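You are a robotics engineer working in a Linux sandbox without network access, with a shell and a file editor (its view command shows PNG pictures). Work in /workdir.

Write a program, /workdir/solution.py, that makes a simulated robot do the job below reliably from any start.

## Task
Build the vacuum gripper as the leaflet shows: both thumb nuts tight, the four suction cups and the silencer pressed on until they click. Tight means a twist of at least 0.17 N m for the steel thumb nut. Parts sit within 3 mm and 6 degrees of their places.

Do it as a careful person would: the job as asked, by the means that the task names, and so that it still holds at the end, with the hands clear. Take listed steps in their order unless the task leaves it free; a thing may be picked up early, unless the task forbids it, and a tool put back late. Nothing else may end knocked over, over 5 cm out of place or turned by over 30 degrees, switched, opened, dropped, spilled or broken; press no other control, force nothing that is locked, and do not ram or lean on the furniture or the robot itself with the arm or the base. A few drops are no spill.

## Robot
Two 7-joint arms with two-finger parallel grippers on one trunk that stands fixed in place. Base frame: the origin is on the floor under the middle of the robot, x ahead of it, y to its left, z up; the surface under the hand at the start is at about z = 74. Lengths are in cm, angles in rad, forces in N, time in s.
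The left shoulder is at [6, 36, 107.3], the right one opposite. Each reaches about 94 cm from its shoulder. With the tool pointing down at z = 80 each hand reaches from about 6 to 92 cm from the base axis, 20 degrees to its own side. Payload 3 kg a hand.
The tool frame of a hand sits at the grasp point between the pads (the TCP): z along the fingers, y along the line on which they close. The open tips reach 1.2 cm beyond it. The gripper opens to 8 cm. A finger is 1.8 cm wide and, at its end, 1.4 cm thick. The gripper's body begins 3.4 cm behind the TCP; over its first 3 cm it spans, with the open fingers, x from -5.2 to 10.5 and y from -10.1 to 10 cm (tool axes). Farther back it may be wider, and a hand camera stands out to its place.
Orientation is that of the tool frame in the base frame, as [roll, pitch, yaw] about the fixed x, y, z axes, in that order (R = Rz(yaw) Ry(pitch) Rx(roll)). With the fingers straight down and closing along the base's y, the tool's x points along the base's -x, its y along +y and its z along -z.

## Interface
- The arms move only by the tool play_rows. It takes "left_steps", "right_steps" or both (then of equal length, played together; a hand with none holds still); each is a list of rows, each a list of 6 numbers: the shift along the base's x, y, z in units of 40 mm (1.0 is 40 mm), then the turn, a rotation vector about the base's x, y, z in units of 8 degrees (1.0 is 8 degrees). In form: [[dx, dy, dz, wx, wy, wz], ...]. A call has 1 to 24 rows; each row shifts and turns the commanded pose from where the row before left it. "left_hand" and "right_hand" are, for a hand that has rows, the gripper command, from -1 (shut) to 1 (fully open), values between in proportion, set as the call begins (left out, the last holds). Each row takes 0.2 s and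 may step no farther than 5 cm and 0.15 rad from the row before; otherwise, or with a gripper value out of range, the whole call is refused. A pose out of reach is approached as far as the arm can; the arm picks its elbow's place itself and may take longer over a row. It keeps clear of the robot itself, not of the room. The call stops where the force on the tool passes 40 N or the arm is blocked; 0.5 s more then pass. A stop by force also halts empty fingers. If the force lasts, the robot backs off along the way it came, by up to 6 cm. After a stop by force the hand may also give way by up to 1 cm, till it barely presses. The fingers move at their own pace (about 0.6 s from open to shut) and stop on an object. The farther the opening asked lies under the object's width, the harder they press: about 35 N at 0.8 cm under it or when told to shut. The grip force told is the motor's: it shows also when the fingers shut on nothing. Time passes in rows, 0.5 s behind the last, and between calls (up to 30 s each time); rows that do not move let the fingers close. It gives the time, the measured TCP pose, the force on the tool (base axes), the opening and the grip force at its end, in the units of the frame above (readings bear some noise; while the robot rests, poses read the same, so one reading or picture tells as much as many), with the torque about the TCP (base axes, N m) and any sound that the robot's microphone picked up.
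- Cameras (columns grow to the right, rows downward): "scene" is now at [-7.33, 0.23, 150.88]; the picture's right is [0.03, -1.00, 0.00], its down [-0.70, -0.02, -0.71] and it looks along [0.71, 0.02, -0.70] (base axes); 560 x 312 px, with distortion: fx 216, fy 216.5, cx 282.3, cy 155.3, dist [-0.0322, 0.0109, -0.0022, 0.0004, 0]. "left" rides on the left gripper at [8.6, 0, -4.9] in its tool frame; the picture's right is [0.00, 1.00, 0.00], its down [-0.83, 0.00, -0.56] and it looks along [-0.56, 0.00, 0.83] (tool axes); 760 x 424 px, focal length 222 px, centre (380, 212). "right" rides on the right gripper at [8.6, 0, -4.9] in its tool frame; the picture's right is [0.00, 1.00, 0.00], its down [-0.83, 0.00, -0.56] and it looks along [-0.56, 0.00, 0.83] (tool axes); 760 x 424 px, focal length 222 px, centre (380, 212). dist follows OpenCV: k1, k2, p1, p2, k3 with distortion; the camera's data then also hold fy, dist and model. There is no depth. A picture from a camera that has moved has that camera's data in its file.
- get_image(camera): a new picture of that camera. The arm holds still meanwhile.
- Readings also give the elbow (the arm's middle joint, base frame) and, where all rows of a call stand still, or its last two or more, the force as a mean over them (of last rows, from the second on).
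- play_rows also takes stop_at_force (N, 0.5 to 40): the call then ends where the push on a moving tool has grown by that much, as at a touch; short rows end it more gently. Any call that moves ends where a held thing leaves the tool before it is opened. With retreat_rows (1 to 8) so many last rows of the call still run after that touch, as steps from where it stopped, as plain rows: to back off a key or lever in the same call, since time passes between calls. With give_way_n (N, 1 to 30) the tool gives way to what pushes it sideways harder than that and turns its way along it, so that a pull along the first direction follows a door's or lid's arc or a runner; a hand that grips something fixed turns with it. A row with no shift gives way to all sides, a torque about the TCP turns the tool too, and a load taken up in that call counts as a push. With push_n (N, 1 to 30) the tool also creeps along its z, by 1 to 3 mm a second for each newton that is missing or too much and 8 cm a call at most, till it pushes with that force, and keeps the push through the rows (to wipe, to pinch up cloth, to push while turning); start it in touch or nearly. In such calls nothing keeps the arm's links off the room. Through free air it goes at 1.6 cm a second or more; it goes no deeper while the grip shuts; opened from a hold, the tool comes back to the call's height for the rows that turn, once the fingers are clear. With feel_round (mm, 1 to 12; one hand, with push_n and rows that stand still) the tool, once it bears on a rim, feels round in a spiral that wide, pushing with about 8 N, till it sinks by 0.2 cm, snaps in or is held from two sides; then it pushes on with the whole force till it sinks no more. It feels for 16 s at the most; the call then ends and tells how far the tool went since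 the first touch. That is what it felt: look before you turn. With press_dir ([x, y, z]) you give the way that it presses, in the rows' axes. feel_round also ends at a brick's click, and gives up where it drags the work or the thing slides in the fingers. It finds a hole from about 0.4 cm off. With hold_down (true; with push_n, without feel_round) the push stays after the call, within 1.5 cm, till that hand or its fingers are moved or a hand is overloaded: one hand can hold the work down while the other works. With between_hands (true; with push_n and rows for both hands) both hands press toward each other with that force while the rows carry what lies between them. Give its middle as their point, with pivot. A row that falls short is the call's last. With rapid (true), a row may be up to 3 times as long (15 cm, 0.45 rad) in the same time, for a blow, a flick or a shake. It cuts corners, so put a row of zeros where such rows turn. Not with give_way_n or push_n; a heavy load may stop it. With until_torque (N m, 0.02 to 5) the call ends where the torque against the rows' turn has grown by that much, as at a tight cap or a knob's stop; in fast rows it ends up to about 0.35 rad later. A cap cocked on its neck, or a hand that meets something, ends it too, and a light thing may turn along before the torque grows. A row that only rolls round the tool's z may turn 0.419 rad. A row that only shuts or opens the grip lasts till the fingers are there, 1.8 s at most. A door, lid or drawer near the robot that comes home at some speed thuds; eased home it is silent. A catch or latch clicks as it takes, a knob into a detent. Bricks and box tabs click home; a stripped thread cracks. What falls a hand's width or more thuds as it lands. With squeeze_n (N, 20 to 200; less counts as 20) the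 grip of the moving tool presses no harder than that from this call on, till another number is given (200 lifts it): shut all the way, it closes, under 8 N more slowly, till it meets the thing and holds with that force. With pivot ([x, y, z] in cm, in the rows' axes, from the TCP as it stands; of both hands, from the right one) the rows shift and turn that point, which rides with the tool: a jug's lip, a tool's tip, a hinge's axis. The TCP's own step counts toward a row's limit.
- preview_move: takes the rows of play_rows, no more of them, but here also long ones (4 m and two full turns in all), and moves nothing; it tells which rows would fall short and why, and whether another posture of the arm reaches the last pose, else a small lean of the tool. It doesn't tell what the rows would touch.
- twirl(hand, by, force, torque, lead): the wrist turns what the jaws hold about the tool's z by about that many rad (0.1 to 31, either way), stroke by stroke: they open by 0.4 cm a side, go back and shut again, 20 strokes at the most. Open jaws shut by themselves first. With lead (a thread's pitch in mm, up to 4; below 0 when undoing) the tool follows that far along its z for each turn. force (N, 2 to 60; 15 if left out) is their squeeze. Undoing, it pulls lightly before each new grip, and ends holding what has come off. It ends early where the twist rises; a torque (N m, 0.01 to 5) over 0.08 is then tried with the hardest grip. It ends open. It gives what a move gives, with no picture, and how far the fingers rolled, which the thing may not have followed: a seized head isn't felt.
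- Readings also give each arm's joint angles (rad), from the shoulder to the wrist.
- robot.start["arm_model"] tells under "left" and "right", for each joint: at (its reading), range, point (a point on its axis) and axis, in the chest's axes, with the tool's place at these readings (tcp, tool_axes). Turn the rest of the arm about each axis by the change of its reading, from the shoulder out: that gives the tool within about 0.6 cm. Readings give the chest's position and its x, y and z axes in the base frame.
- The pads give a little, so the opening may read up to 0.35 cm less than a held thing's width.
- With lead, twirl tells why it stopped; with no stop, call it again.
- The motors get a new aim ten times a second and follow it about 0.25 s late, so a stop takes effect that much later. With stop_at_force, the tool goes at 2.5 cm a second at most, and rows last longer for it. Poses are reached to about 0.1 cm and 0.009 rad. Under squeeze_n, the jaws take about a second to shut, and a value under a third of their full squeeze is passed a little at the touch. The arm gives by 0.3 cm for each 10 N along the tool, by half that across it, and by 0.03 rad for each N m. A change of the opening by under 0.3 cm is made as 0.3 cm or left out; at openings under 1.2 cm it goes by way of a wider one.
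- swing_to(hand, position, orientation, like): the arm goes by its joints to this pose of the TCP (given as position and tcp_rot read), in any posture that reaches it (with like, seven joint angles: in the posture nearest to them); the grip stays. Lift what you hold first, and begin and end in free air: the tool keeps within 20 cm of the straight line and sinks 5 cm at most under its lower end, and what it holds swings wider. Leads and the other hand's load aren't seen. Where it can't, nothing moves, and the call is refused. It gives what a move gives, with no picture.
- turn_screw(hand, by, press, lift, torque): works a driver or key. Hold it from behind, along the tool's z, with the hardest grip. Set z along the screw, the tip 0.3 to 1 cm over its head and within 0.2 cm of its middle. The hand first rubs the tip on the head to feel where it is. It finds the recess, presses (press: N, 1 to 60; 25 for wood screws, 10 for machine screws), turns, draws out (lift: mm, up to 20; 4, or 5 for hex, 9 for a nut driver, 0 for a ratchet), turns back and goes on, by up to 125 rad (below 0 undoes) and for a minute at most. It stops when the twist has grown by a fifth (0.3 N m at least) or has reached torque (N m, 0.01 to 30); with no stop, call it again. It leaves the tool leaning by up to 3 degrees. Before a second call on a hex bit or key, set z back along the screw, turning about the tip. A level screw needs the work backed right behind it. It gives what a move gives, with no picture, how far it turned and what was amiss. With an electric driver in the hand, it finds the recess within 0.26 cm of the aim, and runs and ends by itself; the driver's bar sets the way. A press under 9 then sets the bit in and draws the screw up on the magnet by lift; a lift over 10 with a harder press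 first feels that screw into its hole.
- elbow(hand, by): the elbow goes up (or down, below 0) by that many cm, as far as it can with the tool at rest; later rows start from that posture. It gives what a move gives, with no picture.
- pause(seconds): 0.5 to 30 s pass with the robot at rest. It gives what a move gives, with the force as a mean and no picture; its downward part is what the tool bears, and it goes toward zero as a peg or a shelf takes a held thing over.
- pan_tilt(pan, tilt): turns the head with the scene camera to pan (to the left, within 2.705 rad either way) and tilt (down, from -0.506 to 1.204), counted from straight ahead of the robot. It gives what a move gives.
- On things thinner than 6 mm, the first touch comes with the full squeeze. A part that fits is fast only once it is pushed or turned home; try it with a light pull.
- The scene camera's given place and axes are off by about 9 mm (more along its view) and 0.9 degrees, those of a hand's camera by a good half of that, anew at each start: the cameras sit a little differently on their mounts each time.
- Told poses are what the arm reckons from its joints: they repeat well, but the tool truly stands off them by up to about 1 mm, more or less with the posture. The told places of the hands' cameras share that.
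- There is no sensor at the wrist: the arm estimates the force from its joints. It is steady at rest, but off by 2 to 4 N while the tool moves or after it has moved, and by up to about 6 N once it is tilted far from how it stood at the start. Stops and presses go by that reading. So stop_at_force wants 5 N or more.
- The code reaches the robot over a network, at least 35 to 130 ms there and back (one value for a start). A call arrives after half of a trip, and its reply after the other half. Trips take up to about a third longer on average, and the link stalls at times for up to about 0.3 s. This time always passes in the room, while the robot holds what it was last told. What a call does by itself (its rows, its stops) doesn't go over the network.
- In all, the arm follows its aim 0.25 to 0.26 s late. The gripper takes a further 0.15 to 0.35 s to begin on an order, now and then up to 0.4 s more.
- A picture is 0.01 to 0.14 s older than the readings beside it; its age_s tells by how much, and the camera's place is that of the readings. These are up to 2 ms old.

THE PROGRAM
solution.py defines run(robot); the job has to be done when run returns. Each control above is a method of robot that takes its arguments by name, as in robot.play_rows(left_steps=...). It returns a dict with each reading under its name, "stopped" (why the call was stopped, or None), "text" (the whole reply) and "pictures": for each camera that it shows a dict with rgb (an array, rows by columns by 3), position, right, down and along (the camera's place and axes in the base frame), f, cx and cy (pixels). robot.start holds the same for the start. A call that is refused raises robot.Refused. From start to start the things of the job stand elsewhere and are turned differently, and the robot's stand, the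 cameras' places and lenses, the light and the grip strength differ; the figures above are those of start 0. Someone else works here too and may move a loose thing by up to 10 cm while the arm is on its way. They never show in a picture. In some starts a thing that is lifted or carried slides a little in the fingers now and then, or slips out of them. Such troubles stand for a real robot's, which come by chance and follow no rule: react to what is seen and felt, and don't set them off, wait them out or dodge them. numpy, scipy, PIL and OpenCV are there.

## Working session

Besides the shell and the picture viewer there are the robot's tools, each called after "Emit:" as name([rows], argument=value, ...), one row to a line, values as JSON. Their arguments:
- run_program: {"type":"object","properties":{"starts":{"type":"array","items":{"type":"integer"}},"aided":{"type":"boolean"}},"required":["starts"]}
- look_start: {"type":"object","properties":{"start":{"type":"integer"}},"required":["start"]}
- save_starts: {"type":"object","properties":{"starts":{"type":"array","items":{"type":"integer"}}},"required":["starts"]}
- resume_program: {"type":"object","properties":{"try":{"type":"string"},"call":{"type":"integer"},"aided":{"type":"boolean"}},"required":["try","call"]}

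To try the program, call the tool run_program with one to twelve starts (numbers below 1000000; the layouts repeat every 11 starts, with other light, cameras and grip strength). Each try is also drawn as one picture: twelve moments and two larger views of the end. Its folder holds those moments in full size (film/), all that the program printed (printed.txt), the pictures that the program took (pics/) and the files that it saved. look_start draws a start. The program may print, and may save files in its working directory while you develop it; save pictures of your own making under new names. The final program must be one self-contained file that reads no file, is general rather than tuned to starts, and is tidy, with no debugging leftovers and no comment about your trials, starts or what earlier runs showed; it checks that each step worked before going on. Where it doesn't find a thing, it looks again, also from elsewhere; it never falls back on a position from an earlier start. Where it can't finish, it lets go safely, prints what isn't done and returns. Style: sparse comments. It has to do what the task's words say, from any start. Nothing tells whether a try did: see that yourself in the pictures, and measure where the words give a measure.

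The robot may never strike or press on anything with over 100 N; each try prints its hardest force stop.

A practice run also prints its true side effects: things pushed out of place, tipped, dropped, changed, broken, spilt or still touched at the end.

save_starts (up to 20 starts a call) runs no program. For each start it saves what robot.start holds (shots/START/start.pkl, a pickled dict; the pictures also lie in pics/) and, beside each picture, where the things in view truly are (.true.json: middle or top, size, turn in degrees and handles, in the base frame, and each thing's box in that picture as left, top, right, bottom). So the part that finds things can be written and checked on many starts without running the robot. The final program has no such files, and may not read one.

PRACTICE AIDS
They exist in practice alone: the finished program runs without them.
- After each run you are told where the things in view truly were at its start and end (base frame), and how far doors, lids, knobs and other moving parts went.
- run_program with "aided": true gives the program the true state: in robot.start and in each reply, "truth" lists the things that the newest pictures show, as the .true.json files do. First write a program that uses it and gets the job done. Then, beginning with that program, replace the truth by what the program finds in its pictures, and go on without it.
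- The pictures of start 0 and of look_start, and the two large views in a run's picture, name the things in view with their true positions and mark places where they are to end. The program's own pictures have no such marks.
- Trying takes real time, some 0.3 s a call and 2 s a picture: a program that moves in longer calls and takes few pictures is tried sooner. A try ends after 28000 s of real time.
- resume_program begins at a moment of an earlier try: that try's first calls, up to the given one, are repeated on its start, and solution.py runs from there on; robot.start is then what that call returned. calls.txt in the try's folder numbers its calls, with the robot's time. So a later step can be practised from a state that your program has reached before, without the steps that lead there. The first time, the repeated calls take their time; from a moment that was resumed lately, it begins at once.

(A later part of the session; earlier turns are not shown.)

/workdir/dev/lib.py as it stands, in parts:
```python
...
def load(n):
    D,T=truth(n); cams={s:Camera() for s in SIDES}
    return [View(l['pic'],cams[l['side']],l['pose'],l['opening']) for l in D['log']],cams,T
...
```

Emit:
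run_program(starts=[1001,1002,1004,1005,1006,1008,1011,1018])

```text
start 1001: the program ran to its end; ended at 739 s after 379 calls; force stops 0; side effects: none; picture: runs/028_start1001/film.png
truly, at the start (base frame, cm): gripper manifold middle [73.6, 6.5, 76.2], turned -94.0 degrees; brass cup stem middle [58.1, 8.5, 76.1], turned 74.0 degrees; brass cup stem middle [86.1, 2.6, 76.1], turned 50.0 degrees; brass cup stem middle [77.2, 34.5, 76.1], turned -14.0 degrees; brass cup stem middle [92.0, -12.2, 76.1], turned -96.0 degrees; clamp bar middle [63.1, 35.3, 74.5], turned 16.0 degrees; clamp bar middle [82.7, 12.1, 74.5], turned -105.0 degrees; suction cup middle [71.3, 20.4, 75.1], turned -26.0 degrees; suction cup middle [64.5, 12.2, 75.1], turned 116.0 degrees; suction cup middle [70.6, -29.8, 75.1], turned 26.0 degrees; suction cup middle [62.4, -21.5, 75.1], turned 21.0 degrees; steel thumb nut middle [68.9, -14.6, 74.7], turned 30.0 degrees; steel thumb nut middle [60.9, -3.8, 74.7], turned -53.0 degrees; silencer cartridge middle [61.7, 20.8, 74.7], turned -95.0 degrees; silencer block middle [67.0, -7.0, 74.9], turned -90.0 degrees; cup board middle [80.5, -14.0, 74.7], turned -90.0 degrees
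truly, at the end (base frame, cm): gripper manifold middle [73.3, 6.6, 76.2], turned -96.0 degrees; brass cup stem middle [76.8, 12.7, 77.1], turned 85.0 degrees; brass cup stem middle [75.9, 3.5, 77.1], turned 78.0 degrees; brass cup stem middle [71.2, 13.3, 77.1], turned -38.0 degrees; brass cup stem middle [70.1, 4.1, 77.1], turned -152.0 degrees; clamp bar middle [76.3, 8.1, 76.3], turned -96.0 degrees; clamp bar middle [70.7, 8.7, 76.3], turned 84.0 degrees; suction cup middle [71.2, 13.3, 79.5], turned -32.0 degrees; suction cup middle [76.8, 12.7, 79.5], turned 175.0 degrees; suction cup middle [70.1, 4.1, 79.5], turned 66.0 degrees; suction cup middle [75.9, 3.5, 79.5], turned 23.0 degrees; steel thumb nut middle [70.6, 8.7, 77.5], turned 80.0 degrees; steel thumb nut middle [76.4, 8.1, 77.5], turned -138.0 degrees; silencer cartridge middle [72.6, 0.3, 76.3], turned -4.0 degrees; stem block middle [82.0, 26.0, 74.7], turned -90.0 degrees
Thumb nut: tight, it held a twist of 0.22 N m
Thumb nut: tight, it held a twist of 0.29 N m

start 1002: the program ran to its end; ended at 829 s after 411 calls; force stops 0; side effects: none; picture: runs/028_start1002/film.png
truly, at the start (base frame, cm): gripper manifold middle [80.4, 6.4, 76.2], turned -95.0 degrees; brass cup stem middle [86.9, 39.6, 76.1], turned 48.0 degrees; brass cup stem middle [64.8, 12.3, 76.1], turned 97.0 degrees; brass cup stem middle [73.5, 20.8, 76.1], turned 49.0 degrees; brass cup stem middle [62.5, 17.1, 76.1], turned 173.0 degrees; clamp bar middle [59.8, 41.7, 74.5], turned -91.0 degrees; clamp bar middle [65.1, 37.7, 74.5], turned -78.0 degrees; suction cup middle [67.5, 16.3, 75.1], turned 42.0 degrees; suction cup middle [64.7, -18.1, 75.1], turned -76.0 degrees; suction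 cup middle [65.8, 3.1, 75.1], turned -166.0 degrees; suction cup middle [60.5, -5.2, 75.1], turned -22.0 degrees; steel thumb nut middle [69.5, 28.0, 74.7], turned -128.0 degrees; steel thumb nut middle [89.3, -20.3, 74.7], turned 95.0 degrees; silencer cartridge middle [86.9, 21.0, 74.7], turned -175.0 degrees; silencer block middle [67.0, -2.0, 74.9], turned -90.0 degrees; cup board middle [80.5, -9.0, 74.7], turned -90.0 degrees
truly, at the end (base frame, cm): gripper manifold middle [74.8, 8.7, 76.2], turned -91.0 degrees; brass cup stem middle [71.8, 5.9, 77.1], turned 13.0 degrees; brass cup stem middle [72.0, 15.1, 77.1], turned 96.0 degrees; brass cup stem middle [77.6, 5.9, 77.1], turned 43.0 degrees; brass cup stem middle [77.8, 15.1, 77.1], turned 177.0 degrees; clamp bar middle [71.9, 10.5, 76.3], turned -91.0 degrees; clamp bar middle [77.7, 10.5, 76.3], turned -91.0 degrees; suction cup middle [77.8, 15.1, 79.5], turned 12.0 degrees; suction cup middle [71.8, 5.9, 79.5], turned -49.0 degrees; suction cup middle [72.0, 15.1, 79.5], turned -155.0 degrees; suction cup middle [77.6, 5.9, 79.5], turned -27.0 degrees; steel thumb nut middle [71.9, 10.5, 77.5], turned 133.0 degrees; steel thumb nut middle [77.7, 10.5, 77.5], turned -5.0 degrees; silencer cartridge middle [74.7, 2.3, 76.3], turned -179.0 degrees; stem block middle [82.0, 31.0, 74.7], turned -90.0 degrees
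Thumb nut: tight, it held a twist of 0.24 N m
Thumb nut: tight, it held a twist of 0.22 N m

start 1004: the program ran to its end; ended at 849 s after 451 calls; force stops 0; side effects: none; picture: runs/028_start1004/film.png
truly, at the start (base frame, cm): gripper manifold middle [73.0, 0.2, 76.2], turned -4.0 degrees; brass cup stem middle [68.8, -13.9, 76.1], turned 17.0 degrees; brass cup stem middle [74.4, 17.3, 76.1], turned 9.0 degrees; brass cup stem middle [85.1, -9.9, 76.1], turned -63.0 degrees; clamp bar middle [61.8, 15.3, 74.5], turned -49.0 degrees; clamp bar middle [59.2, 0.9, 74.5], turned 83.0 degrees; suction cup middle [64.7, -9.9, 75.1], turned -159.0 degrees; suction cup middle [66.0, -27.6, 75.1], turned -160.0 degrees; suction cup middle [80.2, -10.2, 75.1], turned -174.0 degrees; suction cup middle [89.9, -8.7, 75.1], turned 54.0 degrees; steel thumb nut middle [86.3, -37.7, 74.7], turned 17.0 degrees; steel thumb nut middle [74.1, -15.5, 74.7], turned 176.0 degrees; silencer cartridge middle [79.4, -14.8, 74.7], turned 12.0 degrees; stem block middle [82.0, 11.0, 74.7], turned -90.0 degrees; silencer block middle [67.0, -22.0, 74.9], turned -90.0 degrees
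truly, at the end (base frame, cm): gripper manifold middle [65.5, -0.5, 76.2], turned -17.0 degrees; brass cup stem middle [58.5, -1.4, 77.1], turned 38.0 degrees; brass cup stem middle [67.3, -4.1, 77.1], turned 28.0 degrees; brass cup stem middle [69.0, 1.4, 77.1], turned -8.0 degrees; brass cup stem middle [60.2, 4.1, 77.1], turned -72.0 degrees; clamp bar middle [64.6, 2.8, 76.3], turned -17.0 degrees; clamp bar middle [63.0, -2.7, 76.3], turned 162.0 degrees; suction cup middle [67.3, -4.1, 79.5], turned -128.0 degrees; suction cup middle [60.2, 4.1, 79.5], turned -133.0 degrees; suction cup middle [69.0, 1.4, 79.5], turned -179.0 degrees; suction cup middle [58.5, -1.4, 79.5], turned 157.0 degrees; steel thumb nut middle [64.6, 2.8, 77.5], turned -53.0 degrees; steel thumb nut middle [62.9, -2.7, 77.5], turned 123.0 degrees; silencer cartridge middle [71.5, -2.3, 76.3], turned 163.0 degrees; silencer block middle [67.0, -22.0, 74.9], turned -90.0 degrees; cup board middle [80.5, -29.0, 74.7], turned -90.0 degrees
Thumb nut: tight, it held a twist of 0.29 N m
Looking again: the fingers did not close on the nut
Thumb nut: tight, it held a twist of 0.19 N m

start 1005: the program ran to its end; ended at 819 s after 406 calls; force stops 0; side effects: none; picture: runs/028_start1005/film.png
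truly, at the start (base frame, cm): gripper manifold middle [61.5, -4.2, 76.2], turned -94.0 degrees; brass cup stem middle [73.6, -12.3, 76.1], turned 90.0 degrees; brass cup stem middle [74.1, 24.3, 76.1], turned 120.0 degrees; brass cup stem middle [60.0, 8.2, 76.1], turned -22.0 degrees; brass cup stem middle [85.1, -10.1, 76.1], turned -45.0 degrees; clamp bar middle [77.2, -4.6, 74.5], turned -1.0 degrees; clamp bar middle [63.1, 19.4, 74.5], turned -116.0 degrees; suction cup middle [72.1, -38.2, 75.1], turned -34.0 degrees; suction cup middle [79.5, -19.9, 75.1], turned 73.0 degrees; suction cup middle [71.8, 2.2, 75.1], turned -174.0 degrees; suction cup middle [60.5, -17.7, 75.1], turned -60.0 degrees; steel thumb nut middle [59.9, -25.6, 74.7], turned -89.0 degrees; steel thumb nut middle [70.0, -16.3, 74.7], turned -109.0 degrees; silencer cartridge middle [81.0, 1.2, 74.7], turned -55.0 degrees; silencer block middle [67.0, -22.0, 74.9], turned -90.0 degrees; cup board middle [80.5, -29.0, 74.7], turned -90.0 degrees
truly, at the end (base frame, cm): gripper manifold middle [61.2, -4.0, 76.2], turned -96.0 degrees; brass cup stem middle [64.7, 2.0, 77.1], turned 116.0 degrees; brass cup stem middle [58.9, 2.7, 77.1], turned 95.0 degrees; brass cup stem middle [58.0, -6.5, 77.1], turned -32.0 degrees; brass cup stem middle [63.8, -7.1, 77.1], turned -28.0 degrees; clamp bar middle [58.4, -2.0, 76.3], turned 85.0 degrees; clamp bar middle [64.2, -2.5, 76.3], turned -96.0 degrees; suction cup middle [63.8, -7.1, 79.5], turned 18.0 degrees; suction cup middle [64.7, 2.0, 79.5], turned 71.0 degrees; suction cup middle [58.0, -6.5, 79.5], turned -153.0 degrees; suction cup middle [58.9, 2.7, 79.5], turned -54.0 degrees; steel thumb nut middle [64.2, -2.5, 77.5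], turned 154.0 degrees; steel thumb nut middle [58.5, -1.9, 77.5], turned -129.0 degrees; silencer cartridge middle [60.5, -10.4, 76.3], turned -171.0 degrees; silencer block middle [67.0, -22.0, 74.9], turned -90.0 degrees; cup board middle [80.5, -29.0, 74.7], turned -90.0 degrees
Looking again: the stem slipped out of the fingers
Looking again: the stem slipped out of the fingers
Thumb nut: tight, it held a twist of 0.31 N m
Thumb nut: tight, it held a twist of 0.32 N m

start 1006: the program ran to its end; ended at 801 s after 427 calls; force stops 0; side effects: none; picture: runs/028_start1006/film.png
truly, at the start (base frame, cm): gripper manifold middle [79.2, -20.9, 76.2], turned -66.0 degrees; brass cup stem middle [82.0, 15.7, 76.1], turned 48.0 degrees; brass cup stem middle [68.0, -26.5, 76.1], turned 103.0 degrees; brass cup stem middle [90.2, -24.1, 76.1], turned -97.0 degrees; brass cup stem middle [61.3, -11.8, 76.1], turned -1.0 degrees; clamp bar middle [61.0, -0.9, 74.5], turned 169.0 degrees; clamp bar middle [63.2, 13.9, 74.5], turned 22.0 degrees; suction cup middle [85.3, -7.1, 75.1], turned -120.0 degrees; suction cup middle [68.3, -21.2, 75.1], turned -118.0 degrees; suction cup middle [68.3, -14.9, 75.1], turned -155.0 degrees; suction cup middle [70.4, -45.6, 75.1], turned -106.0 degrees; steel thumb nut middle [89.5, -39.4, 74.7], turned -17.0 degrees; steel thumb nut middle [79.1, -6.9, 74.7], turned -46.0 degrees; silencer cartridge middle [63.5, -17.2, 74.7], turned -90.0 degrees; silencer block middle [67.0, -32.0, 74.9], turned -90.0 degrees; stem block middle [82.0, 1.0, 74.7], turned -90.0 degrees
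truly, at the end (base frame, cm): gripper manifold middle [79.0, -20.9, 76.2], turned -68.0 degrees; brass cup stem middle [82.7, -22.4, 77.1], turned 22.0 degrees; brass cup stem middle [77.4, -24.6, 77.1], turned 101.0 degrees; brass cup stem middle [79.4, -13.9, 77.1], turned -129.0 degrees; brass cup stem middle [73.9, -16.0, 77.1], turned -15.0 degrees; clamp bar middle [75.7, -20.2, 76.3], turned 112.0 degrees; clamp bar middle [81.1, -18.2, 76.3], turned -68.0 degrees; suction cup middle [82.7, -22.4, 79.5], turned -158.0 degrees; suction cup middle [79.4, -13.9, 79.5], turned -82.0 degrees; suction cup middle [73.9, -16.0, 79.5], turned 153.0 degrees; suction cup middle [77.4, -24.6, 79.5], turned -127.0 degrees; steel thumb nut middle [75.6, -20.3, 77.5], turned 46.0 degrees; steel thumb nut middle [81.0, -18.1, 77.5], turned -94.0 degrees; silencer cartridge middle [81.3, -26.8, 76.3], turned 21.0 degrees; silencer block middle [67.0, -32.0, 74.9], turned -90.0 degrees; cup board middle [80.5, -39.0, 74.7], turned -90.0 degrees
Thumb nut: tight, it held a twist of 0.28 N m
Thumb nut: tight, it held a twist of 0.23 N m

start 1008: the program ran to its end; ended at 874 s after 456 calls; force stops 0; side effects: none; picture: runs/028_start1008/film.png
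truly, at the start (base frame, cm): gripper manifold middle [80.2, 7.0, 76.2], turned -94.0 degrees; brass cup stem middle [67.9, 6.0, 76.1], turned -92.0 degrees; brass cup stem middle [68.5, 11.0, 76.1], turned -11.0 degrees; brass cup stem middle [63.5, 0.4, 76.1], turned 43.0 degrees; brass cup stem middle [70.0, -3.5, 76.1], turned -86.0 degrees; clamp bar middle [87.4, 30.9, 74.5], turned -19.0 degrees; clamp bar middle [68.5, 24.3, 74.5], turned -104.0 degrees; suction cup middle [65.5, -6.5, 75.1], turned 1.0 degrees; suction cup middle [67.5, -20.3, 75.1], turned 108.0 degrees; suction cup middle [71.0, -26.2, 75.1], turned 126.0 degrees; suction cup middle [88.5, -11.2, 75.1], turned 2.0 degrees; steel thumb nut middle [61.8, 5.0, 74.7], turned 97.0 degrees; steel thumb nut middle [71.9, -34.1, 74.7], turned -79.0 degrees; silencer cartridge middle [59.7, -10.1, 74.7], turned -36.0 degrees; stem block middle [82.0, 21.0, 74.7], turned -90.0 degrees; silencer block middle [67.0, -12.0, 74.9], turned -90.0 degrees
truly, at the end (base frame, cm): gripper manifold middle [71.7, 7.5, 76.2], turned -95.0 degrees; brass cup stem middle [69.4, 14.0, 77.1], turned -82.0 degrees; brass cup stem middle [74.4, 4.5, 77.1], turned -27.0 degrees; brass cup stem middle [75.2, 13.6, 77.1], turned 54.0 degrees; brass cup stem middle [68.6, 4.9, 77.1], turned -85.0 degrees; clamp bar middle [69.0, 9.4, 76.3], turned -95.0 degrees; clamp bar middle [74.8, 9.0, 76.3], turned -95.0 degrees; suction cup middle [68.6, 4.9, 79.5], turned 6.0 degrees; suction cup middle [75.2, 13.6, 79.5], turned 171.0 degrees; suction cup middle [69.4, 14.0, 79.5], turned -174.0 degrees; suction cup middle [74.4, 4.5, 79.5], turned -33.0 degrees; steel thumb nut middle [74.8, 9.0, 77.5], turned -6.0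 degrees; steel thumb nut middle [69.0, 9.5, 77.5], turned -17.0 degrees; silencer cartridge middle [71.2, 1.1, 76.3], turned -4.0 degrees
Thumb nut: tight, it held a twist of 0.30 N m
Thumb nut: tight, it held a twist of 0.22 N m

start 1011: the program ran to its end; ended at 794 s after 431 calls; force stops 0; side effects: none; picture: runs/028_start1011/film.png
truly, at the start (base frame, cm): gripper manifold middle [78.8, 13.5, 76.2], turned -110.0 degrees; brass cup stem middle [68.9, 32.7, 76.1], turned -18.0 degrees; brass cup stem middle [58.0, 30.3, 76.1], turned 46.0 degrees; brass cup stem middle [67.7, 21.3, 76.1], turned -172.0 degrees; brass cup stem middle [64.0, 4.2, 76.1], turned -160.0 degrees; clamp bar middle [73.1, 38.6, 74.5], turned -6.0 degrees; clamp bar middle [61.4, 21.0, 74.5], turned -107.0 degrees; suction cup middle [85.2, 0.4, 75.1], turned 168.0 degrees; suction cup middle [63.5, -20.1, 75.1], turned 172.0 degrees; suction cup middle [80.9, -20.4, 75.1], turned 132.0 degrees; suction cup middle [75.5, 1.2, 75.1], turned 31.0 degrees; steel thumb nut middle [89.3, 10.3, 74.7], turned 111.0 degrees; steel thumb nut middle [63.8, -10.9, 74.7], turned 148.0 degrees; silencer cartridge middle [63.0, 12.4, 74.7], turned -80.0 degrees; silencer block middle [67.0, -2.0, 74.9], turned -90.0 degrees; cup board middle [80.5, -9.0, 74.7], turned -90.0 degrees
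truly, at the end (base frame, cm): gripper manifold middle [76.0, 15.2, 76.2], turned -126.0 degrees; brass cup stem middle [77.4, 22.0, 77.1], turned -41.0 degrees; brass cup stem middle [76.7, 11.2, 77.1], turned 168.0 degrees; brass cup stem middle [72.0, 14.6, 77.1], turned -167.0 degrees; clamp bar middle [74.8, 18.4, 76.3], turned -126.0 degrees; clamp bar middle [79.4, 15.0, 76.3], turned -126.0 degrees; suction cup middle [77.4, 22.0, 79.5], turned -100.0 degrees; suction cup middle [82.1, 18.6, 79.5], turned -124.0 degrees; suction cup middle [76.7, 11.2, 79.5], turned -163.0 degrees; suction cup middle [72.0, 14.6, 79.5], turned 40.0 degrees; steel thumb nut middle [74.7, 18.3, 77.5], turned 20.0 degrees; steel thumb nut middle [79.4, 14.9, 77.5], turned 44.0 degrees; silencer cartridge middle [72.2, 10.0, 76.3], turned 148.0 degrees; stem block middle [82.0, 31.0, 74.7], turned -90.0 degrees
Thumb nut: tight, it held a twist of 0.26 N m
Thumb nut: tight, it held a twist of 0.22 N m

start 1018: the program ran to its end; ended at 848 s after 447 calls; force stops 0; side effects: none; picture: runs/028_start1018/film.png
truly, at the start (base frame, cm): gripper manifold middle [69.7, 9.9, 76.2], turned 156.0 degrees; brass cup stem middle [66.2, 40.2, 76.1], turned -28.0 degrees; brass cup stem middle [65.7, 28.5, 76.1], turned -175.0 degrees; brass cup stem middle [57.0, 14.9, 76.1], turned 126.0 degrees; brass cup stem middle [71.3, 27.2, 76.1], turned -14.0 degrees; clamp bar middle [57.4, 28.1, 74.5], turned -92.0 degrees; clamp bar middle [66.6, 22.7, 74.5], turned -177.0 degrees; suction cup middle [82.2, 18.0, 75.1], turned 167.0 degrees; suction cup middle [69.5, -17.8, 74.9], turned -75.0 degrees; suction cup middle [84.4, 5.9, 75.1], turned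 145.0 degrees; suction cup middle [89.2, 20.1, 75.1], turned 165.0 degrees; steel thumb nut middle [89.0, 11.7, 74.7], turned -140.0 degrees; steel thumb nut middle [60.6, -19.1, 74.7], turned -16.0 degrees; silencer cartridge middle [77.4, 22.7, 74.7], turned -15.0 degrees; silencer block middle [67.0, -2.0, 74.9], turned -90.0 degrees; cup board middle [78.1, -14.1, 74.7], turned -118.0 degrees
truly, at the end (base frame, cm): gripper manifold middle [69.7, 10.1, 76.2], turned 153.0 degrees; brass cup stem middle [76.7, 9.7, 77.1], turned -62.0 degrees; brass cup stem middle [74.0, 4.6, 77.1], turned 162.0 degrees; brass cup stem middle [68.5, 13.9, 77.1], turned 129.0 degrees; brass cup stem middle [65.9, 8.8, 77.1], turned -38.0 degrees; clamp bar middle [72.7, 11.8, 76.3], turned -27.0 degrees; clamp bar middle [70.0, 6.7, 76.3], turned 153.0 degrees; suction cup middle [74.0, 4.6, 79.5], turned 151.0 degrees; suction cup middle [65.9, 8.8, 79.5], turned -72.0 degrees; suction cup middle [68.5, 13.9, 79.5], turned 170.0 degrees; suction cup middle [76.7, 9.7, 79.5], turned -174.0 degrees; steel thumb nut middle [70.0, 6.7, 77.5], turned -171.0 degrees; steel thumb nut middle [72.6, 11.8, 77.5], turned -17.0 degrees; silencer cartridge middle [64.0, 13.0, 76.3], turned -65.0 degrees; stem block middle [82.0, 31.0, 74.7], turned -90.0 degrees
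Thumb nut: tight, it held a twist of 0.27 N m
Thumb nut: tight, it held a twist of 0.24 N m
Looking again: the fingers did not close on the silencer
```

```bash
cd /workdir
python - <<'E'
import pickle,re,numpy as np
for s in (31,32,33,29,25,27,23,26):
    f=open(f'runs/026_start{s}/calls.pkl','rb'); L=[]
    while True:
        try: L.append(pickle.load(f))
        except EOFError: break
    out={}
    for l in L:
        for side in ('left','right'):
            o=l[f'{side}_opening']
            m=re.search(side+r'_grip_force: *([-\d.]+)',l['text'])
            if m and o and 2.25<o<2.5 and float(m.group(1))>5: out.setdefault(side,[]).append(float(m.group(1)))
    print(s,{k:(round(np.median(v),1),len(v)) for k,v in out.items()})
print(L[150]['text'][:900])
E
```

```text
31 {'right': (np.float64(40.0), 90)}
32 {'left': (np.float64(31.0), 82)}
33 {'left': (np.float64(45.0), 49), 'right': (np.float64(45.0), 29)}
29 {'left': (np.float64(47.0), 43), 'right': (np.float64(47.1), 45)}
25 {'right': (np.float64(47.0), 90)}
27 {'right': (np.float64(41.0), 91)}
23 {'left': (np.float64(38.0), 73), 'right': (np.float64(38.0), 12)}
26 {'right': (np.float64(35.0), 84)}
clock: 401.9
left_position: [57.97, 53.82, 95.01]
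left_tcp_rot: [3.138, -0.003, 3.136]
left_ft_force: [2.1, -1.5, 1.0]
left_mean force: [2.14, -1.54, 1.04]
left_ft_torque: [0.06, 0.2, 0.1]
left_opening: 3.17
left_grip_force: 0.2
left_joint angles: [-0.314, 0.162, -0.014, 2.196, -0.002, 0.785, -0.333]
left_elbow: [18.58, 40.2, 137.09]
right_position: [64.56, -2.63, 78.71]
right_tcp_rot: [3.136, -0.004, 1.834]
right_ft_force: [-0.7, 1.0, 0.4]
right_mean force: [-0.49, 1.07, 0.28]
right_ft_torque: [-0.05, -0.28, 0.08]
right_opening: 2.39
right_grip_force: 34.8
right_joint angles: [0.874, 0.829, -0.4, 1.674, 0.45, 0.724, 1.559]
right_elbow: [26.69, -16.21, 123.01]
right joints allow a turn about the tool's z of: [0.698, -5.934]
chest position: [0.0, -0.01, 107.3]
chest axes: [[1.0, 0.0, 0.0], [0.0, 1.0, 0.0], [0.0, 0.0, 1.0]]
head pan, tilt: [-0.086, 0.782]
```

```bash
cd /workdir; for s in 1004 1005 1018; do echo == $s; awk '{printf "%s:%s:%s ", $1,$2,substr($4,1,1)}' runs/028_start$s/calls.txt | fold -w 4000; echo; done | cut -c1-6000
```

```text
== 1004
1:2.0:p 2:2.0:g 3:2.2:g 4:3.7:p 5:3.8:g 6:3.9:g 7:5.8:p 8:5.8:g 9:6.0:g 10:7.8:p 11:7.9:g 12:8.0:g 13:9.9:p 14:9.9:g 15:10.1:g 16:11.9:p 17:12.0:g 18:12.2:g 19:45.7:p 20:49.0:p 21:49.1:g 22:52.7:p 23:53.9:p 24:56.6:p 25:57.5:p 26:59.5:p 27:60.6:p 28:61.6:p 29:68.0:p 30:68.1:g 31:70.5:p 32:71.7:p 33:76.2:p 34:78.1:p 35:81.6:p 36:84.9:p 37:85.0:g 38:85.2:g 39:86.6:p 40:86.7:g 41:86.8:g 42:88.6:p 43:88.7:g 44:88.8:g 45:90.6:p 46:90.7:g 47:90.8:g 48:92.7:p 49:92.7:g 50:92.8:g 51:94.7:p 52:94.8:g 53:94.9:g 54:116.4:p 55:119.8:p 56:119.9:g 57:122.9:p 58:123.8:p 59:126.4:p 60:126.5:g 61:128.4:p 62:128.4:g 63:129.9:p 64:130.9:p 65:132.4:p 66:133.6:p 67:134.5:p 68:134.6:g 69:139.3:p 70:142.7:p 71:142.7:g 72:145.9:p 73:147.1:p 74:149.4:p 75:149.5:g 76:151.7:p 77:151.7:g 78:152.9:p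 79:153.8:p 80:155.4:p 81:156.6:p 82:157.5:p 83:157.6:g 84:161.2:p 85:166.3:p 86:166.4:g 87:169.9:p 88:171.2:p 89:174.6:p 90:175.5:p 91:177.5:p 92:178.6:p 93:179.6:p 94:182.6:p 95:182.7:g 96:185.9:p 97:187.1:p 98:189.6:p 99:189.6:g 100:192.0:p 101:192.0:g 102:194.5:p 103:195.6:p 104:196.6:p 105:196.6:g 106:200.6:p 107:203.5:s 108:207.5:p 109:207.5:g 110:210.9:p 111:212.1:p 112:214.8:p 113:215.5:p 114:217.5:p 115:218.6:p 116:219.7:p 117:222.5:p 118:222.5:g 119:225.8:p 120:226.9:p 121:229.6:p 122:229.6:g 123:231.9:p 124:231.9:g 125:233.2:p 126:234.2:p 127:235.7:p 128:236.7:p 129:237.6:p 130:237.7:g 131:240.7:p 132:240.8:g 133:244.4:p 134:245.6:p 135:247.8:p 136:247.8:g 137:249.8:p 138:249.8:g 139:251.2:p 140:252.1:p 141:255.5:p 142:256.6:p 143:257.6:p 144:257.6:g 145:261.9:p 146:261.9:g 147:265.6:p 148:266.8:p 149:269.9:p 150:270.0:g 151:272.1:p 152:272.1:g 153:276.0:p 154:277.1:p 155:278.1:p 156:278.1:g 157:282.5:p 158:282.5:g 159:286.1:p 160:287.3:p 161:289.8:p 162:289.9:g 163:292.2:p 164:292.2:g 165:296.1:p 166:297.0:p 167:299.8:p 168:304.9:p 169:306.1:p 170:309.4:p 171:314.6:p 172:315.8:p 173:319.1:p 174:324.3:p 175:325.5:p 176:328.8:p 177:334.0:p 178:335.1:p 179:338.5:p 180:343.6:p 181:344.8:p 182:348.2:p 183:353.3:p 184:354.5:p 185:357.8:p 186:363.0:p 187:364.1:p 188:366.1:p 189:369.1:p 190:370.0:p 191:370.8:p 192:373.3:p 193:374.5:p 194:375.6:p 195:376.8:p 196:377.9:p 197:379.1:p 198:380.2:p 199:381.4:p 200:382.6:p 201:383.7:p 202:384.9:p 203:386.0:p 204:386.9:p 205:387.9:p 206:389.0:p 207:392.2:p 208:392.9:p 209:393.9:p 210:394.9:p 211:398.2:p 212:399.0:p 213:400.1:p 214:401.1:p 215:401.1:g 216:420.2:p 217:420.2:g 218:423.9:p 219:425.1:p 220:426.2:p 221:429.4:p 222:431.9:p 223:432.0:g 224:432.1:g 225:433.6:p 226:433.7:g 227:433.8:g 228:435.7:p 229:435.7:g 230:435.9:g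 231:437.7:p 232:437.7:g 233:437.9:g 234:439.8:p 235:439.9:g 236:440.0:g 237:441.9:p 238:442.0:g 239:442.1:g 240:460.0:p 241:463.1:p 242:463.2:g 243:466.8:p 244:468.0:p 245:472.5:p 246:473.4:p 247:475.3:p 248:476.3:p 249:477.2:p 250:479.4:p 251:479.4:g 252:483.1:p 253:484.2:p 254:486.5:p 255:486.6:g 256:491.3:p 257:491.3:g 258:495.4:p 259:496.4:p 260:498.1:p 261:499.1:p 262:500.2:p 263:505.4:p 264:506.6:p 265:510.1:p 266:515.2:p 267:516.4:p 268:519.8:p 269:524.9:p 270:525.9:p 271:529.2:p 272:534.4:p 273:536.4:p 274:539.7:p 275:545.0:p 276:545.9:p 277:549.3:p 278:554.4:p 279:555.4:p 280:558.9:p 281:563.8:p 282:565.0:p 283:566.9:p 284:569.9:p 285:571.0:p 286:571.8:p 287:574.3:p 288:575.5:p 289:576.6:p 290:577.8:p 291:578.9:p 292:580.1:p 293:581.2:p 294:582.4:p 295:583.5:p 296:584.7:p 297:585.9:p 298:587.0:p 299:588.2:p 300:589.3:p 301:590.5:p 302:591.2:p 303:592.2:p 304:593.5:p 305:596.9:p 306:597.7:p 307:599.1:p 308:600.0:p 309:603.4:p 310:604.1:p 311:605.5:p 312:606.4:p 313:606.5:g 314:624.8:p 315:624.9:g 316:628.5:p 317:629.7:p 318:632.0:p 319:632.0:g 320:634.3:p 321:634.3:g 322:638.6:p 323:639.5:p 324:641.1:p 325:642.3:p 326:643.4:p 327:644.6:p 328:645.8:p 329:647.1:p 330:648.7:p 331:649.6:p 332:649.7:g 333:653.3:p 334:653.4:g 335:657.6:p 336:658.8:p 337:661.9:p 338:661.9:g 339:664.5:p 340:664.5:g 341:668.7:p 342:669.8:p 343:671.3:p 344:672.5:p 345:673.6:p 346:674.7:p 347:675.7:p 348:676.6:p
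 349:676.7:g 350:680.3:p 351:680.3:g 352:684.6:p 353:685.8:p 354:688.3:p 355:688.3:g 356:690.9:p 357:691.0:g 358:695.0:p 359:696.0:p 360:697.6:p 361:698.7:p 362:699.9:p 363:701.0:p 364:702.4:p 365:703.5:p 366:704.5:p 367:704.6:g 368:710.8:p 369:710.9:g 370:715.1:p 371:716.3:p 372:720.9:p 373:722.0:p 374:724.0:p 375:725.2:p 376:726.1:p 377:729.5:p 378:729.5:g 379:733.7:p 380:734.9:p 381:737.1:p 382:737.1:g 383:739.9:p 384:739.9:g 385:742.1:p 386:743.0:p 387:744.6:p 388:745.7:p 389:746.9:p 390:748.1:p 391:749.0:p 392:750.4:p 393:751.8:p 394:752.8:p 395:752.8:g 396:756.9:p 397:757.0:g 398:761.2:p 399:762.4:p 400:763.7:p 401:763.9:p 402:766.4:p 403:766.4:p 404:770.4:p 405:772.5:p 406:773.5:p 407:774.6:p 408:775.8:p 409:776.9:p 410:780.3:p 411:782.5:p 412:782.6:g 413:785.3:p 414:785.4:g 415:790.2:p 416:791.2:p 417:792.9:p 418:794.0:p 419:800.8:p 420:801.6:p 421:802.6:p 422:803.7:p 423:804.9:p 424:806.0:p 425:807.2:p 426:808.3:p 427:809.7:p 428:810.8:p 429:812.0:p 430:812.0:g 431:817.2:p 432:820.5:p 433:820.5:g 434:820.6:g 435:822.1:p 436:822.1:g 437:822.2:g 438:824.0:p 439:824.1:g 440:824.2:g 441:826.0:p 442:826.1:g 443:826.2:g 444:828.0:p 445:828.0:g 446:828.2:g 447:830.0:p 448:830.2:g 449:830.3:g 450:845.0:p 451:848.5:p 
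== 1005
1:1.8:p 2:1.9:g 3:2.4:g 4:4.0:p 5:4.1:g 6:4.3:g 7:6.2:p 8:6.4:g 9:6.7:g 10:8.6:p 11:8.7:g 12:8.9:g 13:10.8:p 14:11.1:g 15:11.4:g 16:13.3:p 17:13.5:g 18:13.7:g 19:47.3:p 20:51.2:p 21:51.3:g 22:54.4:p 23:55.4:p 24:58.1:p 25:58.2:g 26:60.2:p 27:60.4:g 28:61.6:p 29:62.7:p 30:64.3:p 31:65.5:p 32:66.6:p 33:66.7:g 34:69.6:p 35:69.7:g 36:72.9:p 37:74.2:p 38:75.4:p 39:79.4:p 40:82.7:p 41:82.9:g 42:83.2:g 43:84.7:p 44:84.8:g 45:85.0:g 46:87.0:p 47:87.1:g 48:87.3:g 49:89.2:p 50:89.4:g 51:89.6:g 52:91.7:p 53:91.8:g 54:92.0:g 55:93.9:p 56:94.0:g 57:94.3:g 58:114.9:p 59:117.3:p 60:117.5:g 61:120.7:p 62:122.0:p 63:124.6:p 64:124.8:g 65:127.1:p 66:127.2:g 67:128.4:p 68:129.5:p 69:131.1:p 70:132.1:p 71:133.2:p 72:133.3:g 73:138.2:p 74:142.0:p 75:142.2:g 76:145.4:p 77:146.7:p 78:149.6:p 79:149.8:g 80:152.0:p 81:152.2:g 82:154.1:p 83:155.1:p 84:156.8:p 85:158.0:p 86:159.1:p 87:159.3:g 88:163.3:p 89:168.2:p 90:168.3:g 91:171.8:p 92:173.0:p 93:175.2:p 94:176.2:p 95:178.3:p 96:179.5:p 97:180.5:p 98:182.5:p 99:182.6:g 100:185.9:p 101:187.1:p 102:188.3:p 103:191.7:p 104:194.3:p 105:194.4:g 106:194.7:g 107:196.2:p 108:196.3:g 109:196.6:g 110:198.5:p 111:198.7:g 112:198.9:g 113:200.8:p 114:201.0:g 115:201.2:g 116:203.2:p 117:203.3:g 118:203.5:g 119:205.5:p 120:205.6:g 121:205.8:g 122:226.3:p 123:230.5:p 124:230.7:g 125:233.9:p 126:235.2:p 127:237.5:p 128:237.7:g 129:240.0:p 130:240.1:g 131:242.0:p 132:243.0:p 133:244.6:p 134:245.7:p 135:246.7:p 136:246.8:g 137:250.0:p 138:250.1:g 139:253.8:p 140:255.1:p 141:257.6:p 142:257.7:g 143:259.8:p 144:259.9:g 145:261.4:p 146:262.4:p 147:265.7:p 148:267.0:p 149:270.6:p 150:271.4:p 151:272.3:p 152:273.3:p 153:274.3:p 154:274.5:g 155:278.9:p 156:283.1:p 157:283.2:g 158:286.9:p 159:288.1:p 160:290.7:p 161:290.9:g 162:293.1:p 163:293.3:g 164:296.1:p 165:297.2:p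 166:300.6:p 167:301.6:p 168:302.6:p 169:302.8:g 170:308.1:p 171:311.3:p 172:311.5:g 173:315.2:p 174:316.4:p 175:319.1:p 176:319.2:g 177:323.0:p 178:323.1:g 179:327.3:p 180:328.3:p 181:330.3:p 182:335.6:p 183:336.6:p 184:340.1:p 185:345.3:p 186:346.4:p 187:349.8:p 188:355.0:p 189:356.3:p 190:359.8:p 191:365.0:p 192:366.1:p 193:369.7:p 194:375.0:p 195:376.2:p 196:379.7:p 197:384.7:p 198:385.9:p 199:389.4:p 200:394.4:p 201:395.6:p 202:397.7:p 203:400.7:p 204:401.9:p 205:402.7:p 206:405.1:p 207:406.4:p 208:407.6:p 209:408.9:p 210:409.7:p 211:410.9:p 212:411.8:p 213:415.3:p 214:416.1:p 215:417.3:p 216:418.5:p 217:421.9:p 218:422.7:p 219:424.0:p 220:425.0:p 221:425.1:g 222:438.9:p 223:439.0:g 224:442.7:p 225:443.9:p 226:446.6:p 227:446.8:g 228:448.9:p 229:449.0:g 230:452.2:p 231:453.3:p 232:455.1:p 233:456.3:p 234:458.3:p 235:463.6:p 236:464.6:p 237:468.0:p 238:473.3:p 239:474.3:p 240:477.7:p 241:482.9:p 242:484.6:p 243:488.1:p 244:493.3:p 245:494.6:p 246:498.1:p 247:503.3:p 248:504.5:p 249:507.9:p 250:513.2:p 251:514.4:p 252:517.9:p 253:523.2:p 254:524.4:p 255:526.5:p 256:529.3:p 257:530.9:p 258:531.7:p 259:534.2:p 260:535.4:p 261:536.6:p 262:537.9:p 263:539.1:p 264:539.9:p 265:541.1:p 266:542.2:p 267:545.6:p 268:546.4:p 269:547.5:p 270:548.6:p 271:552.0:p 272:552.9:p 273:553.9:p 274:554.9:p 275:555.0:g 276:575.3:p 277:575.4:g 278:579.1:p 279:580.4:p 280:583.2:p 281:583.3:g 282:588.1:p 283:588.2:g 284:592.3:p 285:593.4:p 286:595.0:p 287:596.2:p 288:597.5:p 289:598.7:p 290:599.9:p 291:600.9:p 292:601.1:g 293:605.5:p 294:605.7:g 295:609.9:p 296:611.1:p 297:614.1:p 298:614.2:g 299:620.4:p 300:620.5:g 301:625.8:p 302:626.8:p 303:628.4:p 304:629.7:p 305:630.9:p 306:632.2:p 307:633.4:p 308:634.7:p 309:635.7:p 310:635.9:g 311:642.5:p 312:642.6:g 313:646.8:p 314:648.1:p 315:651.2:p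 316:651.3:g 317:654.1:p 318:654.2:g 319:656.2:p 320:657.8:p 321:659.1:p 322:660.3:p 323:661.6:p 324:663.0:p 325:664.7:p 326:665.7:p 327:665.9:g 328:669.5:p 329:669.6:g 330:673.9:p 331:675.1:p 332:677.6:p 333:677.8:g 334:680.7:p 335:680.9:g 336:683.7:p 337:685.0:p 338:686.2:p 339:687.4:p 340:688.8:p 341:690.9:p 342:691.9:p 343:692.0:g 344:697.5:p 345:697.6:g 346:702.0:p 347:703.2:p 348:706.0:p 3
49:707.0:p 350:709.1:p 351:710.3:p 352:711.3:p 353:713.0:p 354:713.2:g 355:717.7:p 356:718.9:p 357:720.4:p 358:720.7:p 359:722.1:p 360:722.3:p 361:726.4:p 362:728.8:p 363:730.0:p 364:731.2:p 365:732.4:p 366:735.7:p 367:739.0:p 368:739.1:g 369:742.1:p 370:742.2:g 371:746.2:p 372:747.2:p 373:749.0:p 374:750.3:p 375:767.1:p 376:768.0:p 377:768.9:p 378:770.1:p 379:771.4:p 380:772.6:p 381:773.8:p 382:775.3:p 383:776.5:p 384:777.7:p 385:777.8:g 386:782.3:p 387:785.1:p 388:785.2:g 389:785.5:g 390:787.1:p 391:787.2:g 392:787.5:g 393:789.4:p 394:789.5:g 395:789.8:g 396:791.8:p 397:792.0:g 398:792.2:g 399:794.2:p 400:794.3:g 401:794.5:g 402:796.5:p 403:796.7:g 404:797.0:g 405:816.4:p 406:819.2:p 
== 1018
1:1.8:p 2:1.9:g 3:2.1:g 4:3.6:p 5:3.7:g 6:3.9:g 7:5.8:p 8:5.9:g 9:6.0:g 10:7.9:p 11:8.0:g 12:8.3:g 13:10.2:p 14:10.2:g 15:10.5:g 16:12.4:p 17:12.5:g 18:12.7:g 19:46.2:p 20:50.0:p 21:50.1:g 22:53.1:p 23:54.3:p 24:57.3:p 25:57.4:g 26:59.4:p 27:59.5:g 28:60.9:p 29:61.9:p 30:63.5:p 31:64.7:p 32:65.8:p 33:65.9:g 34:69.3:p 35:69.4:g 36:72.6:p 37:73.8:p 38:76.2:p 39:76.3:g 40:79.0:p 41:79.0:g 42:81.0:p 43:82.0:p 44:83.5:p 45:84.7:p 46:85.7:p 47:85.8:g 48:89.1:p 49:89.2:g 50:92.4:p 51:93.4:p 52:96.5:p 53:96.6:g 54:98.8:p 55:98.9:g 56:101.3:p 57:102.5:p 58:103.5:p 59:103.6:g 60:106.3:p 61:106.4:g 62:109.6:p 63:110.8:p 64:113.5:p 65:113.6:g 66:116.0:p 67:116.1:g 68:117.4:p 69:118.4:p 70:120.0:p 71:121.2:p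 72:122.1:p 73:122.2:g 74:125.9:p 75:126.0:g 76:129.7:p 77:130.9:p 78:133.6:p 79:133.7:g 80:136.7:p 81:136.8:g 82:138.2:p 83:139.2:p 84:142.6:p 85:143.6:p 86:144.6:p 87:144.7:g 88:147.8:p 89:147.9:g 90:151.6:p 91:152.9:p 92:155.3:p 93:155.4:g 94:157.5:p 95:157.6:g 96:159.1:p 97:160.2:p 98:163.6:p 99:164.7:p 100:165.7:p 101:165.8:g 102:169.2:p 103:169.3:g 104:173.0:p 105:174.2:p 106:177.3:p 107:177.4:g 108:181.0:p 109:181.1:g 110:184.1:p 111:185.1:p 112:186.6:p 113:187.8:p 114:188.7:p 115:189.9:p 116:191.5:p 117:197.5:p 118:199.4:p 119:202.8:p 120:208.0:p 121:209.6:p 122:213.0:p 123:218.2:p 124:219.2:p 125:222.6:p 126:227.8:p 127:228.8:p 128:232.2:p 129:237.4:p 130:238.4:p 131:241.8:p 132:246.9:p 133:248.2:p 134:251.5:p 135:256.9:p 136:257.9:p 137:260.1:p 138:263.1:p 139:264.1:p 140:264.9:p 141:267.5:p 142:268.7:p 143:270.0:p 144:271.2:p 145:272.4:p 146:273.9:p 147:275.9:p 148:276.9:p 149:280.3:p 150:281.1:p 151:282.1:p 152:283.1:p 153:286.5:p 154:287.3:p 155:289.1:p 156:290.1:p 157:290.1:g 158:306.5:p 159:306.5:g 160:310.3:p 161:311.4:p 162:314.5:p 163:315.4:p 164:317.4:p 165:318.4:p 166:319.4:p 167:322.4:p 168:322.4:g 169:326.1:p 170:327.3:p 171:329.8:p 172:329.9:g 173:333.8:p 174:333.9:g 175:337.1:p 176:338.1:p 177:339.5:p 178:340.7:p 179:343.2:p 180:343.9:p 181:344.9:p 182:346.1:p 183:347.7:p 184:352.9:p 185:354.5:p 186:357.9:p 187:363.1:p 188:364.3:p 189:367.7:p 190:372.9:p 191:373.9:p 192:377.5:p 193:382.7:p 194:383.7:p 195:387.3:p 196:392.9:p 197:394.1:p 198:397.4:p 199:402.6:p 200:403.8:p 201:407.2:p 202:412.4:p 203:413.6:p 204:415.6:p 205:418.6:p 206:419.6:p 207:420.4:p 208:422.8:p 209:424.0:p 210:425.2:p 211:426.4:p 212:427.6:p 213:428.8:p 214:430.1:p 215:431.3:p 216:432.4:p 217:433.6:p 218:434.8:p 219:436.0:p 220:437.6:p 221:439.5:p 222:440.7:p 223:444.3:p 224:445.1:p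 225:446.1:p 226:447.1:p 227:450.5:p 228:451.3:p 229:452.2:p 230:453.2:p 231:453.3:g 232:457.5:p 233:457.8:g 234:461.5:p 235:462.7:p 236:465.4:p 237:465.4:g 238:470.6:p 239:470.7:g 240:475.0:p 241:476.0:p 242:477.9:p 243:479.2:p 244:480.4:p 245:481.6:p 246:482.9:p 247:483.9:p 248:484.9:p 249:485.0:g 250:491.3:p 251:495.6:p 252:495.7:g 253:499.9:p 254:501.1:p 255:502.8:p 256:504.0:p 257:505.9:p 258:507.2:p 259:508.2:p 260:512.2:p 261:516.7:p 262:516.8:g 263:521.0:p 264:522.6:p 265:524.0:p 266:524.2:p 267:525.6:p 268:525.7:p 269:529.7:p 270:531.9:p 271:532.9:p 272:533.9:p 273:535.2:p 274:536.4:p 275:537.4:p 276:541.6:p 277:543.5:p 278:544.5:p 279:546.7:p 280:547.9:p 281:548.9:p 282:551.4:p 283:551.5:g 284:555.7:p 285:556.9:p 286:559.4:p 287:559.5:g 288:562.1:p 289:562.2:g 290:564.2:p 291:565.2:p 292:566.8:p 293:568.0:p 294:569.1:p 295:570.4:p 296:571.7:p 297:572.9:p 298:573.9:p 299:574.0:g 300:578.7:p 301:583.7:p 302:583.8:g 303:588.0:p 304:589.2:p 305:591.9:p 306:592.8:p 307:594.8:p 308:596.0:p 309:597.0:p 310:600.0:p 311:600.1:g 312:604.4:p 313:605.6:p 314:608.3:p 315:608.4:g 316:615.1:p 317:615.2:g 318:620.3:p 319:621.3:p 320:622.9:p 321:624.0:p 322:625.2:p 323:626.4:p 324:627.9:p 325:629.0:p 326:630.0:p 327:630.1:g 328:636.6:p 329:636.7:g 330:640.9:p 331:642.1:p 332:645.5:p 333:646.5:p 334:648.5:p 335:650.1:p 336:651.1:p 337:654.0:p 338:654.1:g 339:658.3:p 340:660.0:p 341:662.9:p 342:662.9:g 343:669.1:p 344:669.2:g 345:673.1:p 346:674.1:p 347:675.9:p 348:677.1:p
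 349:678.2:p 350:679.5:p 351:680.6:p 352:682.0:p 353:683.2:p 354:684.2:p 355:684.3:g 356:689.4:p 357:689.4:g 358:693.6:p 359:694.8:p 360:696.0:p 361:699.0:p 362:701.6:p 363:701.7:g 364:701.9:g 365:703.4:p 366:703.5:g 367:703.8:g 368:705.6:p 369:705.7:g 370:705.9:g 371:707.8:p 372:707.9:g 373:708.1:g 374:710.0:p 375:710.1:g 376:710.4:g 377:712.3:p 378:712.4:g 379:712.6:g 380:733.1:p 381:736.7:p 382:736.8:g 383:741.0:p 384:742.7:p 385:745.7:p 386:746.7:p 387:748.7:p 388:749.9:p 389:750.9:p 390:753.5:p 391:753.5:g 392:758.0:p 393:759.5:p 394:761.0:p 395:761.2:p 396:762.6:p 397:762.7:p 398:765.9:p 399:768.1:p 400:769.0:p 401:770.0:p 402:771.2:p 403:772.4:p 404:773.4:p 405:777.6:p 406:781.1:s 407:783.8:p 408:783.9:g 409:786.8:p 410:786.9:g 411:790.6:p 412:791.6:p 413:793.1:p 414:794.3:p 415:797.3:p 416:798.9:p 417:800.0:p 418:801.2:p 419:802.4:p 420:803.6:p 421:804.8:p 422:806.0:p 423:807.4:p 424:809.5:p 425:810.7:p 426:810.8:g 427:816.7:p 428:819.3:p 429:819.4:g 430:819.6:g 431:821.0:p 432:821.1:g 433:821.2:g 434:823.1:p 435:823.2:g 436:823.3:g 437:825.2:p 438:825.3:g 439:825.4:g 440:827.3:p 441:827.4:g 442:827.5:g 443:829.4:p 444:829.5:g 445:829.6:g 446:844.9:p 447:848.5:p 
```

```bash
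cd /workdir/dev; cat x_nut.py | head -70; cat build.py; sed -n 166,180p ../runs/026_start32/calls.txt; cmp ../solution.py ../solution_final_027.py && echo same
```

```text
def _truth(self, arm, tag):
    r = self.bot.robot.get_image(camera=arm.side); self.bot.calls += 1
    p = arm.pose[:3, 3]
    nuts = [t for t in r["truth"] if "nut" in t["name"]]
    man = [t for t in r["truth"] if "manifold" in t["name"]]
    nut = min(nuts, key=lambda t: np.linalg.norm(np.array(t["centre"]) - p)) if nuts else None
    print(tag, "hand %.1f" % np.degrees(heading(-arm.pose[:, 0])), "nut", nut and nut["yaw"], "man", man and man[0]["yaw"],
          "Tz", arm.read("ft_torque")[2], "Fz", arm.read("ft_force")[2], "o", arm.read("opening"), "z %.2f" % p[2], file=open("nut.txt", "a"))


_turn = Job.turn_nut
NUTS = []


def _turn_nut(self, grasp, free):
    arm = grasp.arm
    if free > 0.3:
        return _turn(self, grasp, free)
    NUTS.append(1)
    T0 = arm.pose
    c = T0[:3, 3]
    _truth(self, arm, f"nut{len(NUTS)} before")
    if len(NUTS) == 1:
        arm.twist(0.02, 0.2)
        for k in range(16):
            arm.move(turned(arm.pose, -0.045 * Z, arm.pose[:3, 3]), settle=2)
            _truth(self, arm, f"fine{k}")
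        arm.shift(0.2 * Z)
        arm.grip(grasp.opening)
    else:
        _turn(self, grasp, free)
    _truth(self, arm, "open")
    plans = [("slow", 0.1, 0.0, 0.1)] * 2 + [("fast", 0.4, 0.0, 0.1)] * 2 + [("low", 0.1, -0.12, 0.0)] * 2
    for k, (name, row, dz, push) in enumerate(plans):
        start = turned(shifted(T0, dz * Z), Z * (-0.13 * k), c)
        arm.move(start, settle=1)
        T, n = shifted(arm.pose, -push * Z), int(round(0.8 / row))
        turns = [turned(T, -Z * 0.8 * j / n, T[:3, 3]) for j in range(n + 1)]
        self.bot.play({arm: [arm.pose] * 6 + turns + turns[-1:] * 2}, {arm: 0})
        held = arm.read("ft_torque")[2]
        if push: arm.shift(push * Z)
        arm.grip(grasp.opening)
        _truth(self, arm, f"{name} held {held}")
    if len(NUTS) == 2:
        arm.move(T0, settle=1)
        r = self.bot.robot.twirl(hand=arm.side, by=1.0, force=60, torque=0.3, lead=1.0)
        self.bot.note(r); arm.width = None
        print("twirl", r["text"].split("clock")[0], file=open("nut.txt", "a"))
        arm.grip(grasp.opening)
        _truth(self, arm, "twirled")
    return 1.0


Job.turn_nut = _turn_nut
import sys,glob,os
mode=sys.argv[1]
parts=[open(f).read() for f in sorted(glob.glob('/workdir/dev/p[1-6]_*.py'))]
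s=''.join(parts)
if mode=='final': s=''.join(l for l in s.splitlines(True) if '#dbg' not in l)
else:
    s+=open('/workdir/dev/hooks.py').read()
    for f in sys.argv[2:]: s+='\n\n'+open(f).read()
compile(s,'solution.py','exec')
open('/workdir/solution.py','w').write(s); print(len(s.splitlines()),'lines')
166 317.2 s play_rows
167 318.0 s play_rows
168 319.2 s play_rows
169 320.1 s play_rows
170 323.5 s play_rows
171 324.3 s play_rows
172 325.5 s play_rows
173 326.4 s play_rows
174 329.6 s play_rows
175 330.4 s play_rows
176 331.6 s play_rows
177 332.5 s play_rows
178 332.6 s get_image
179 336.5 s play_rows
180 336.6 s get_image
same
```

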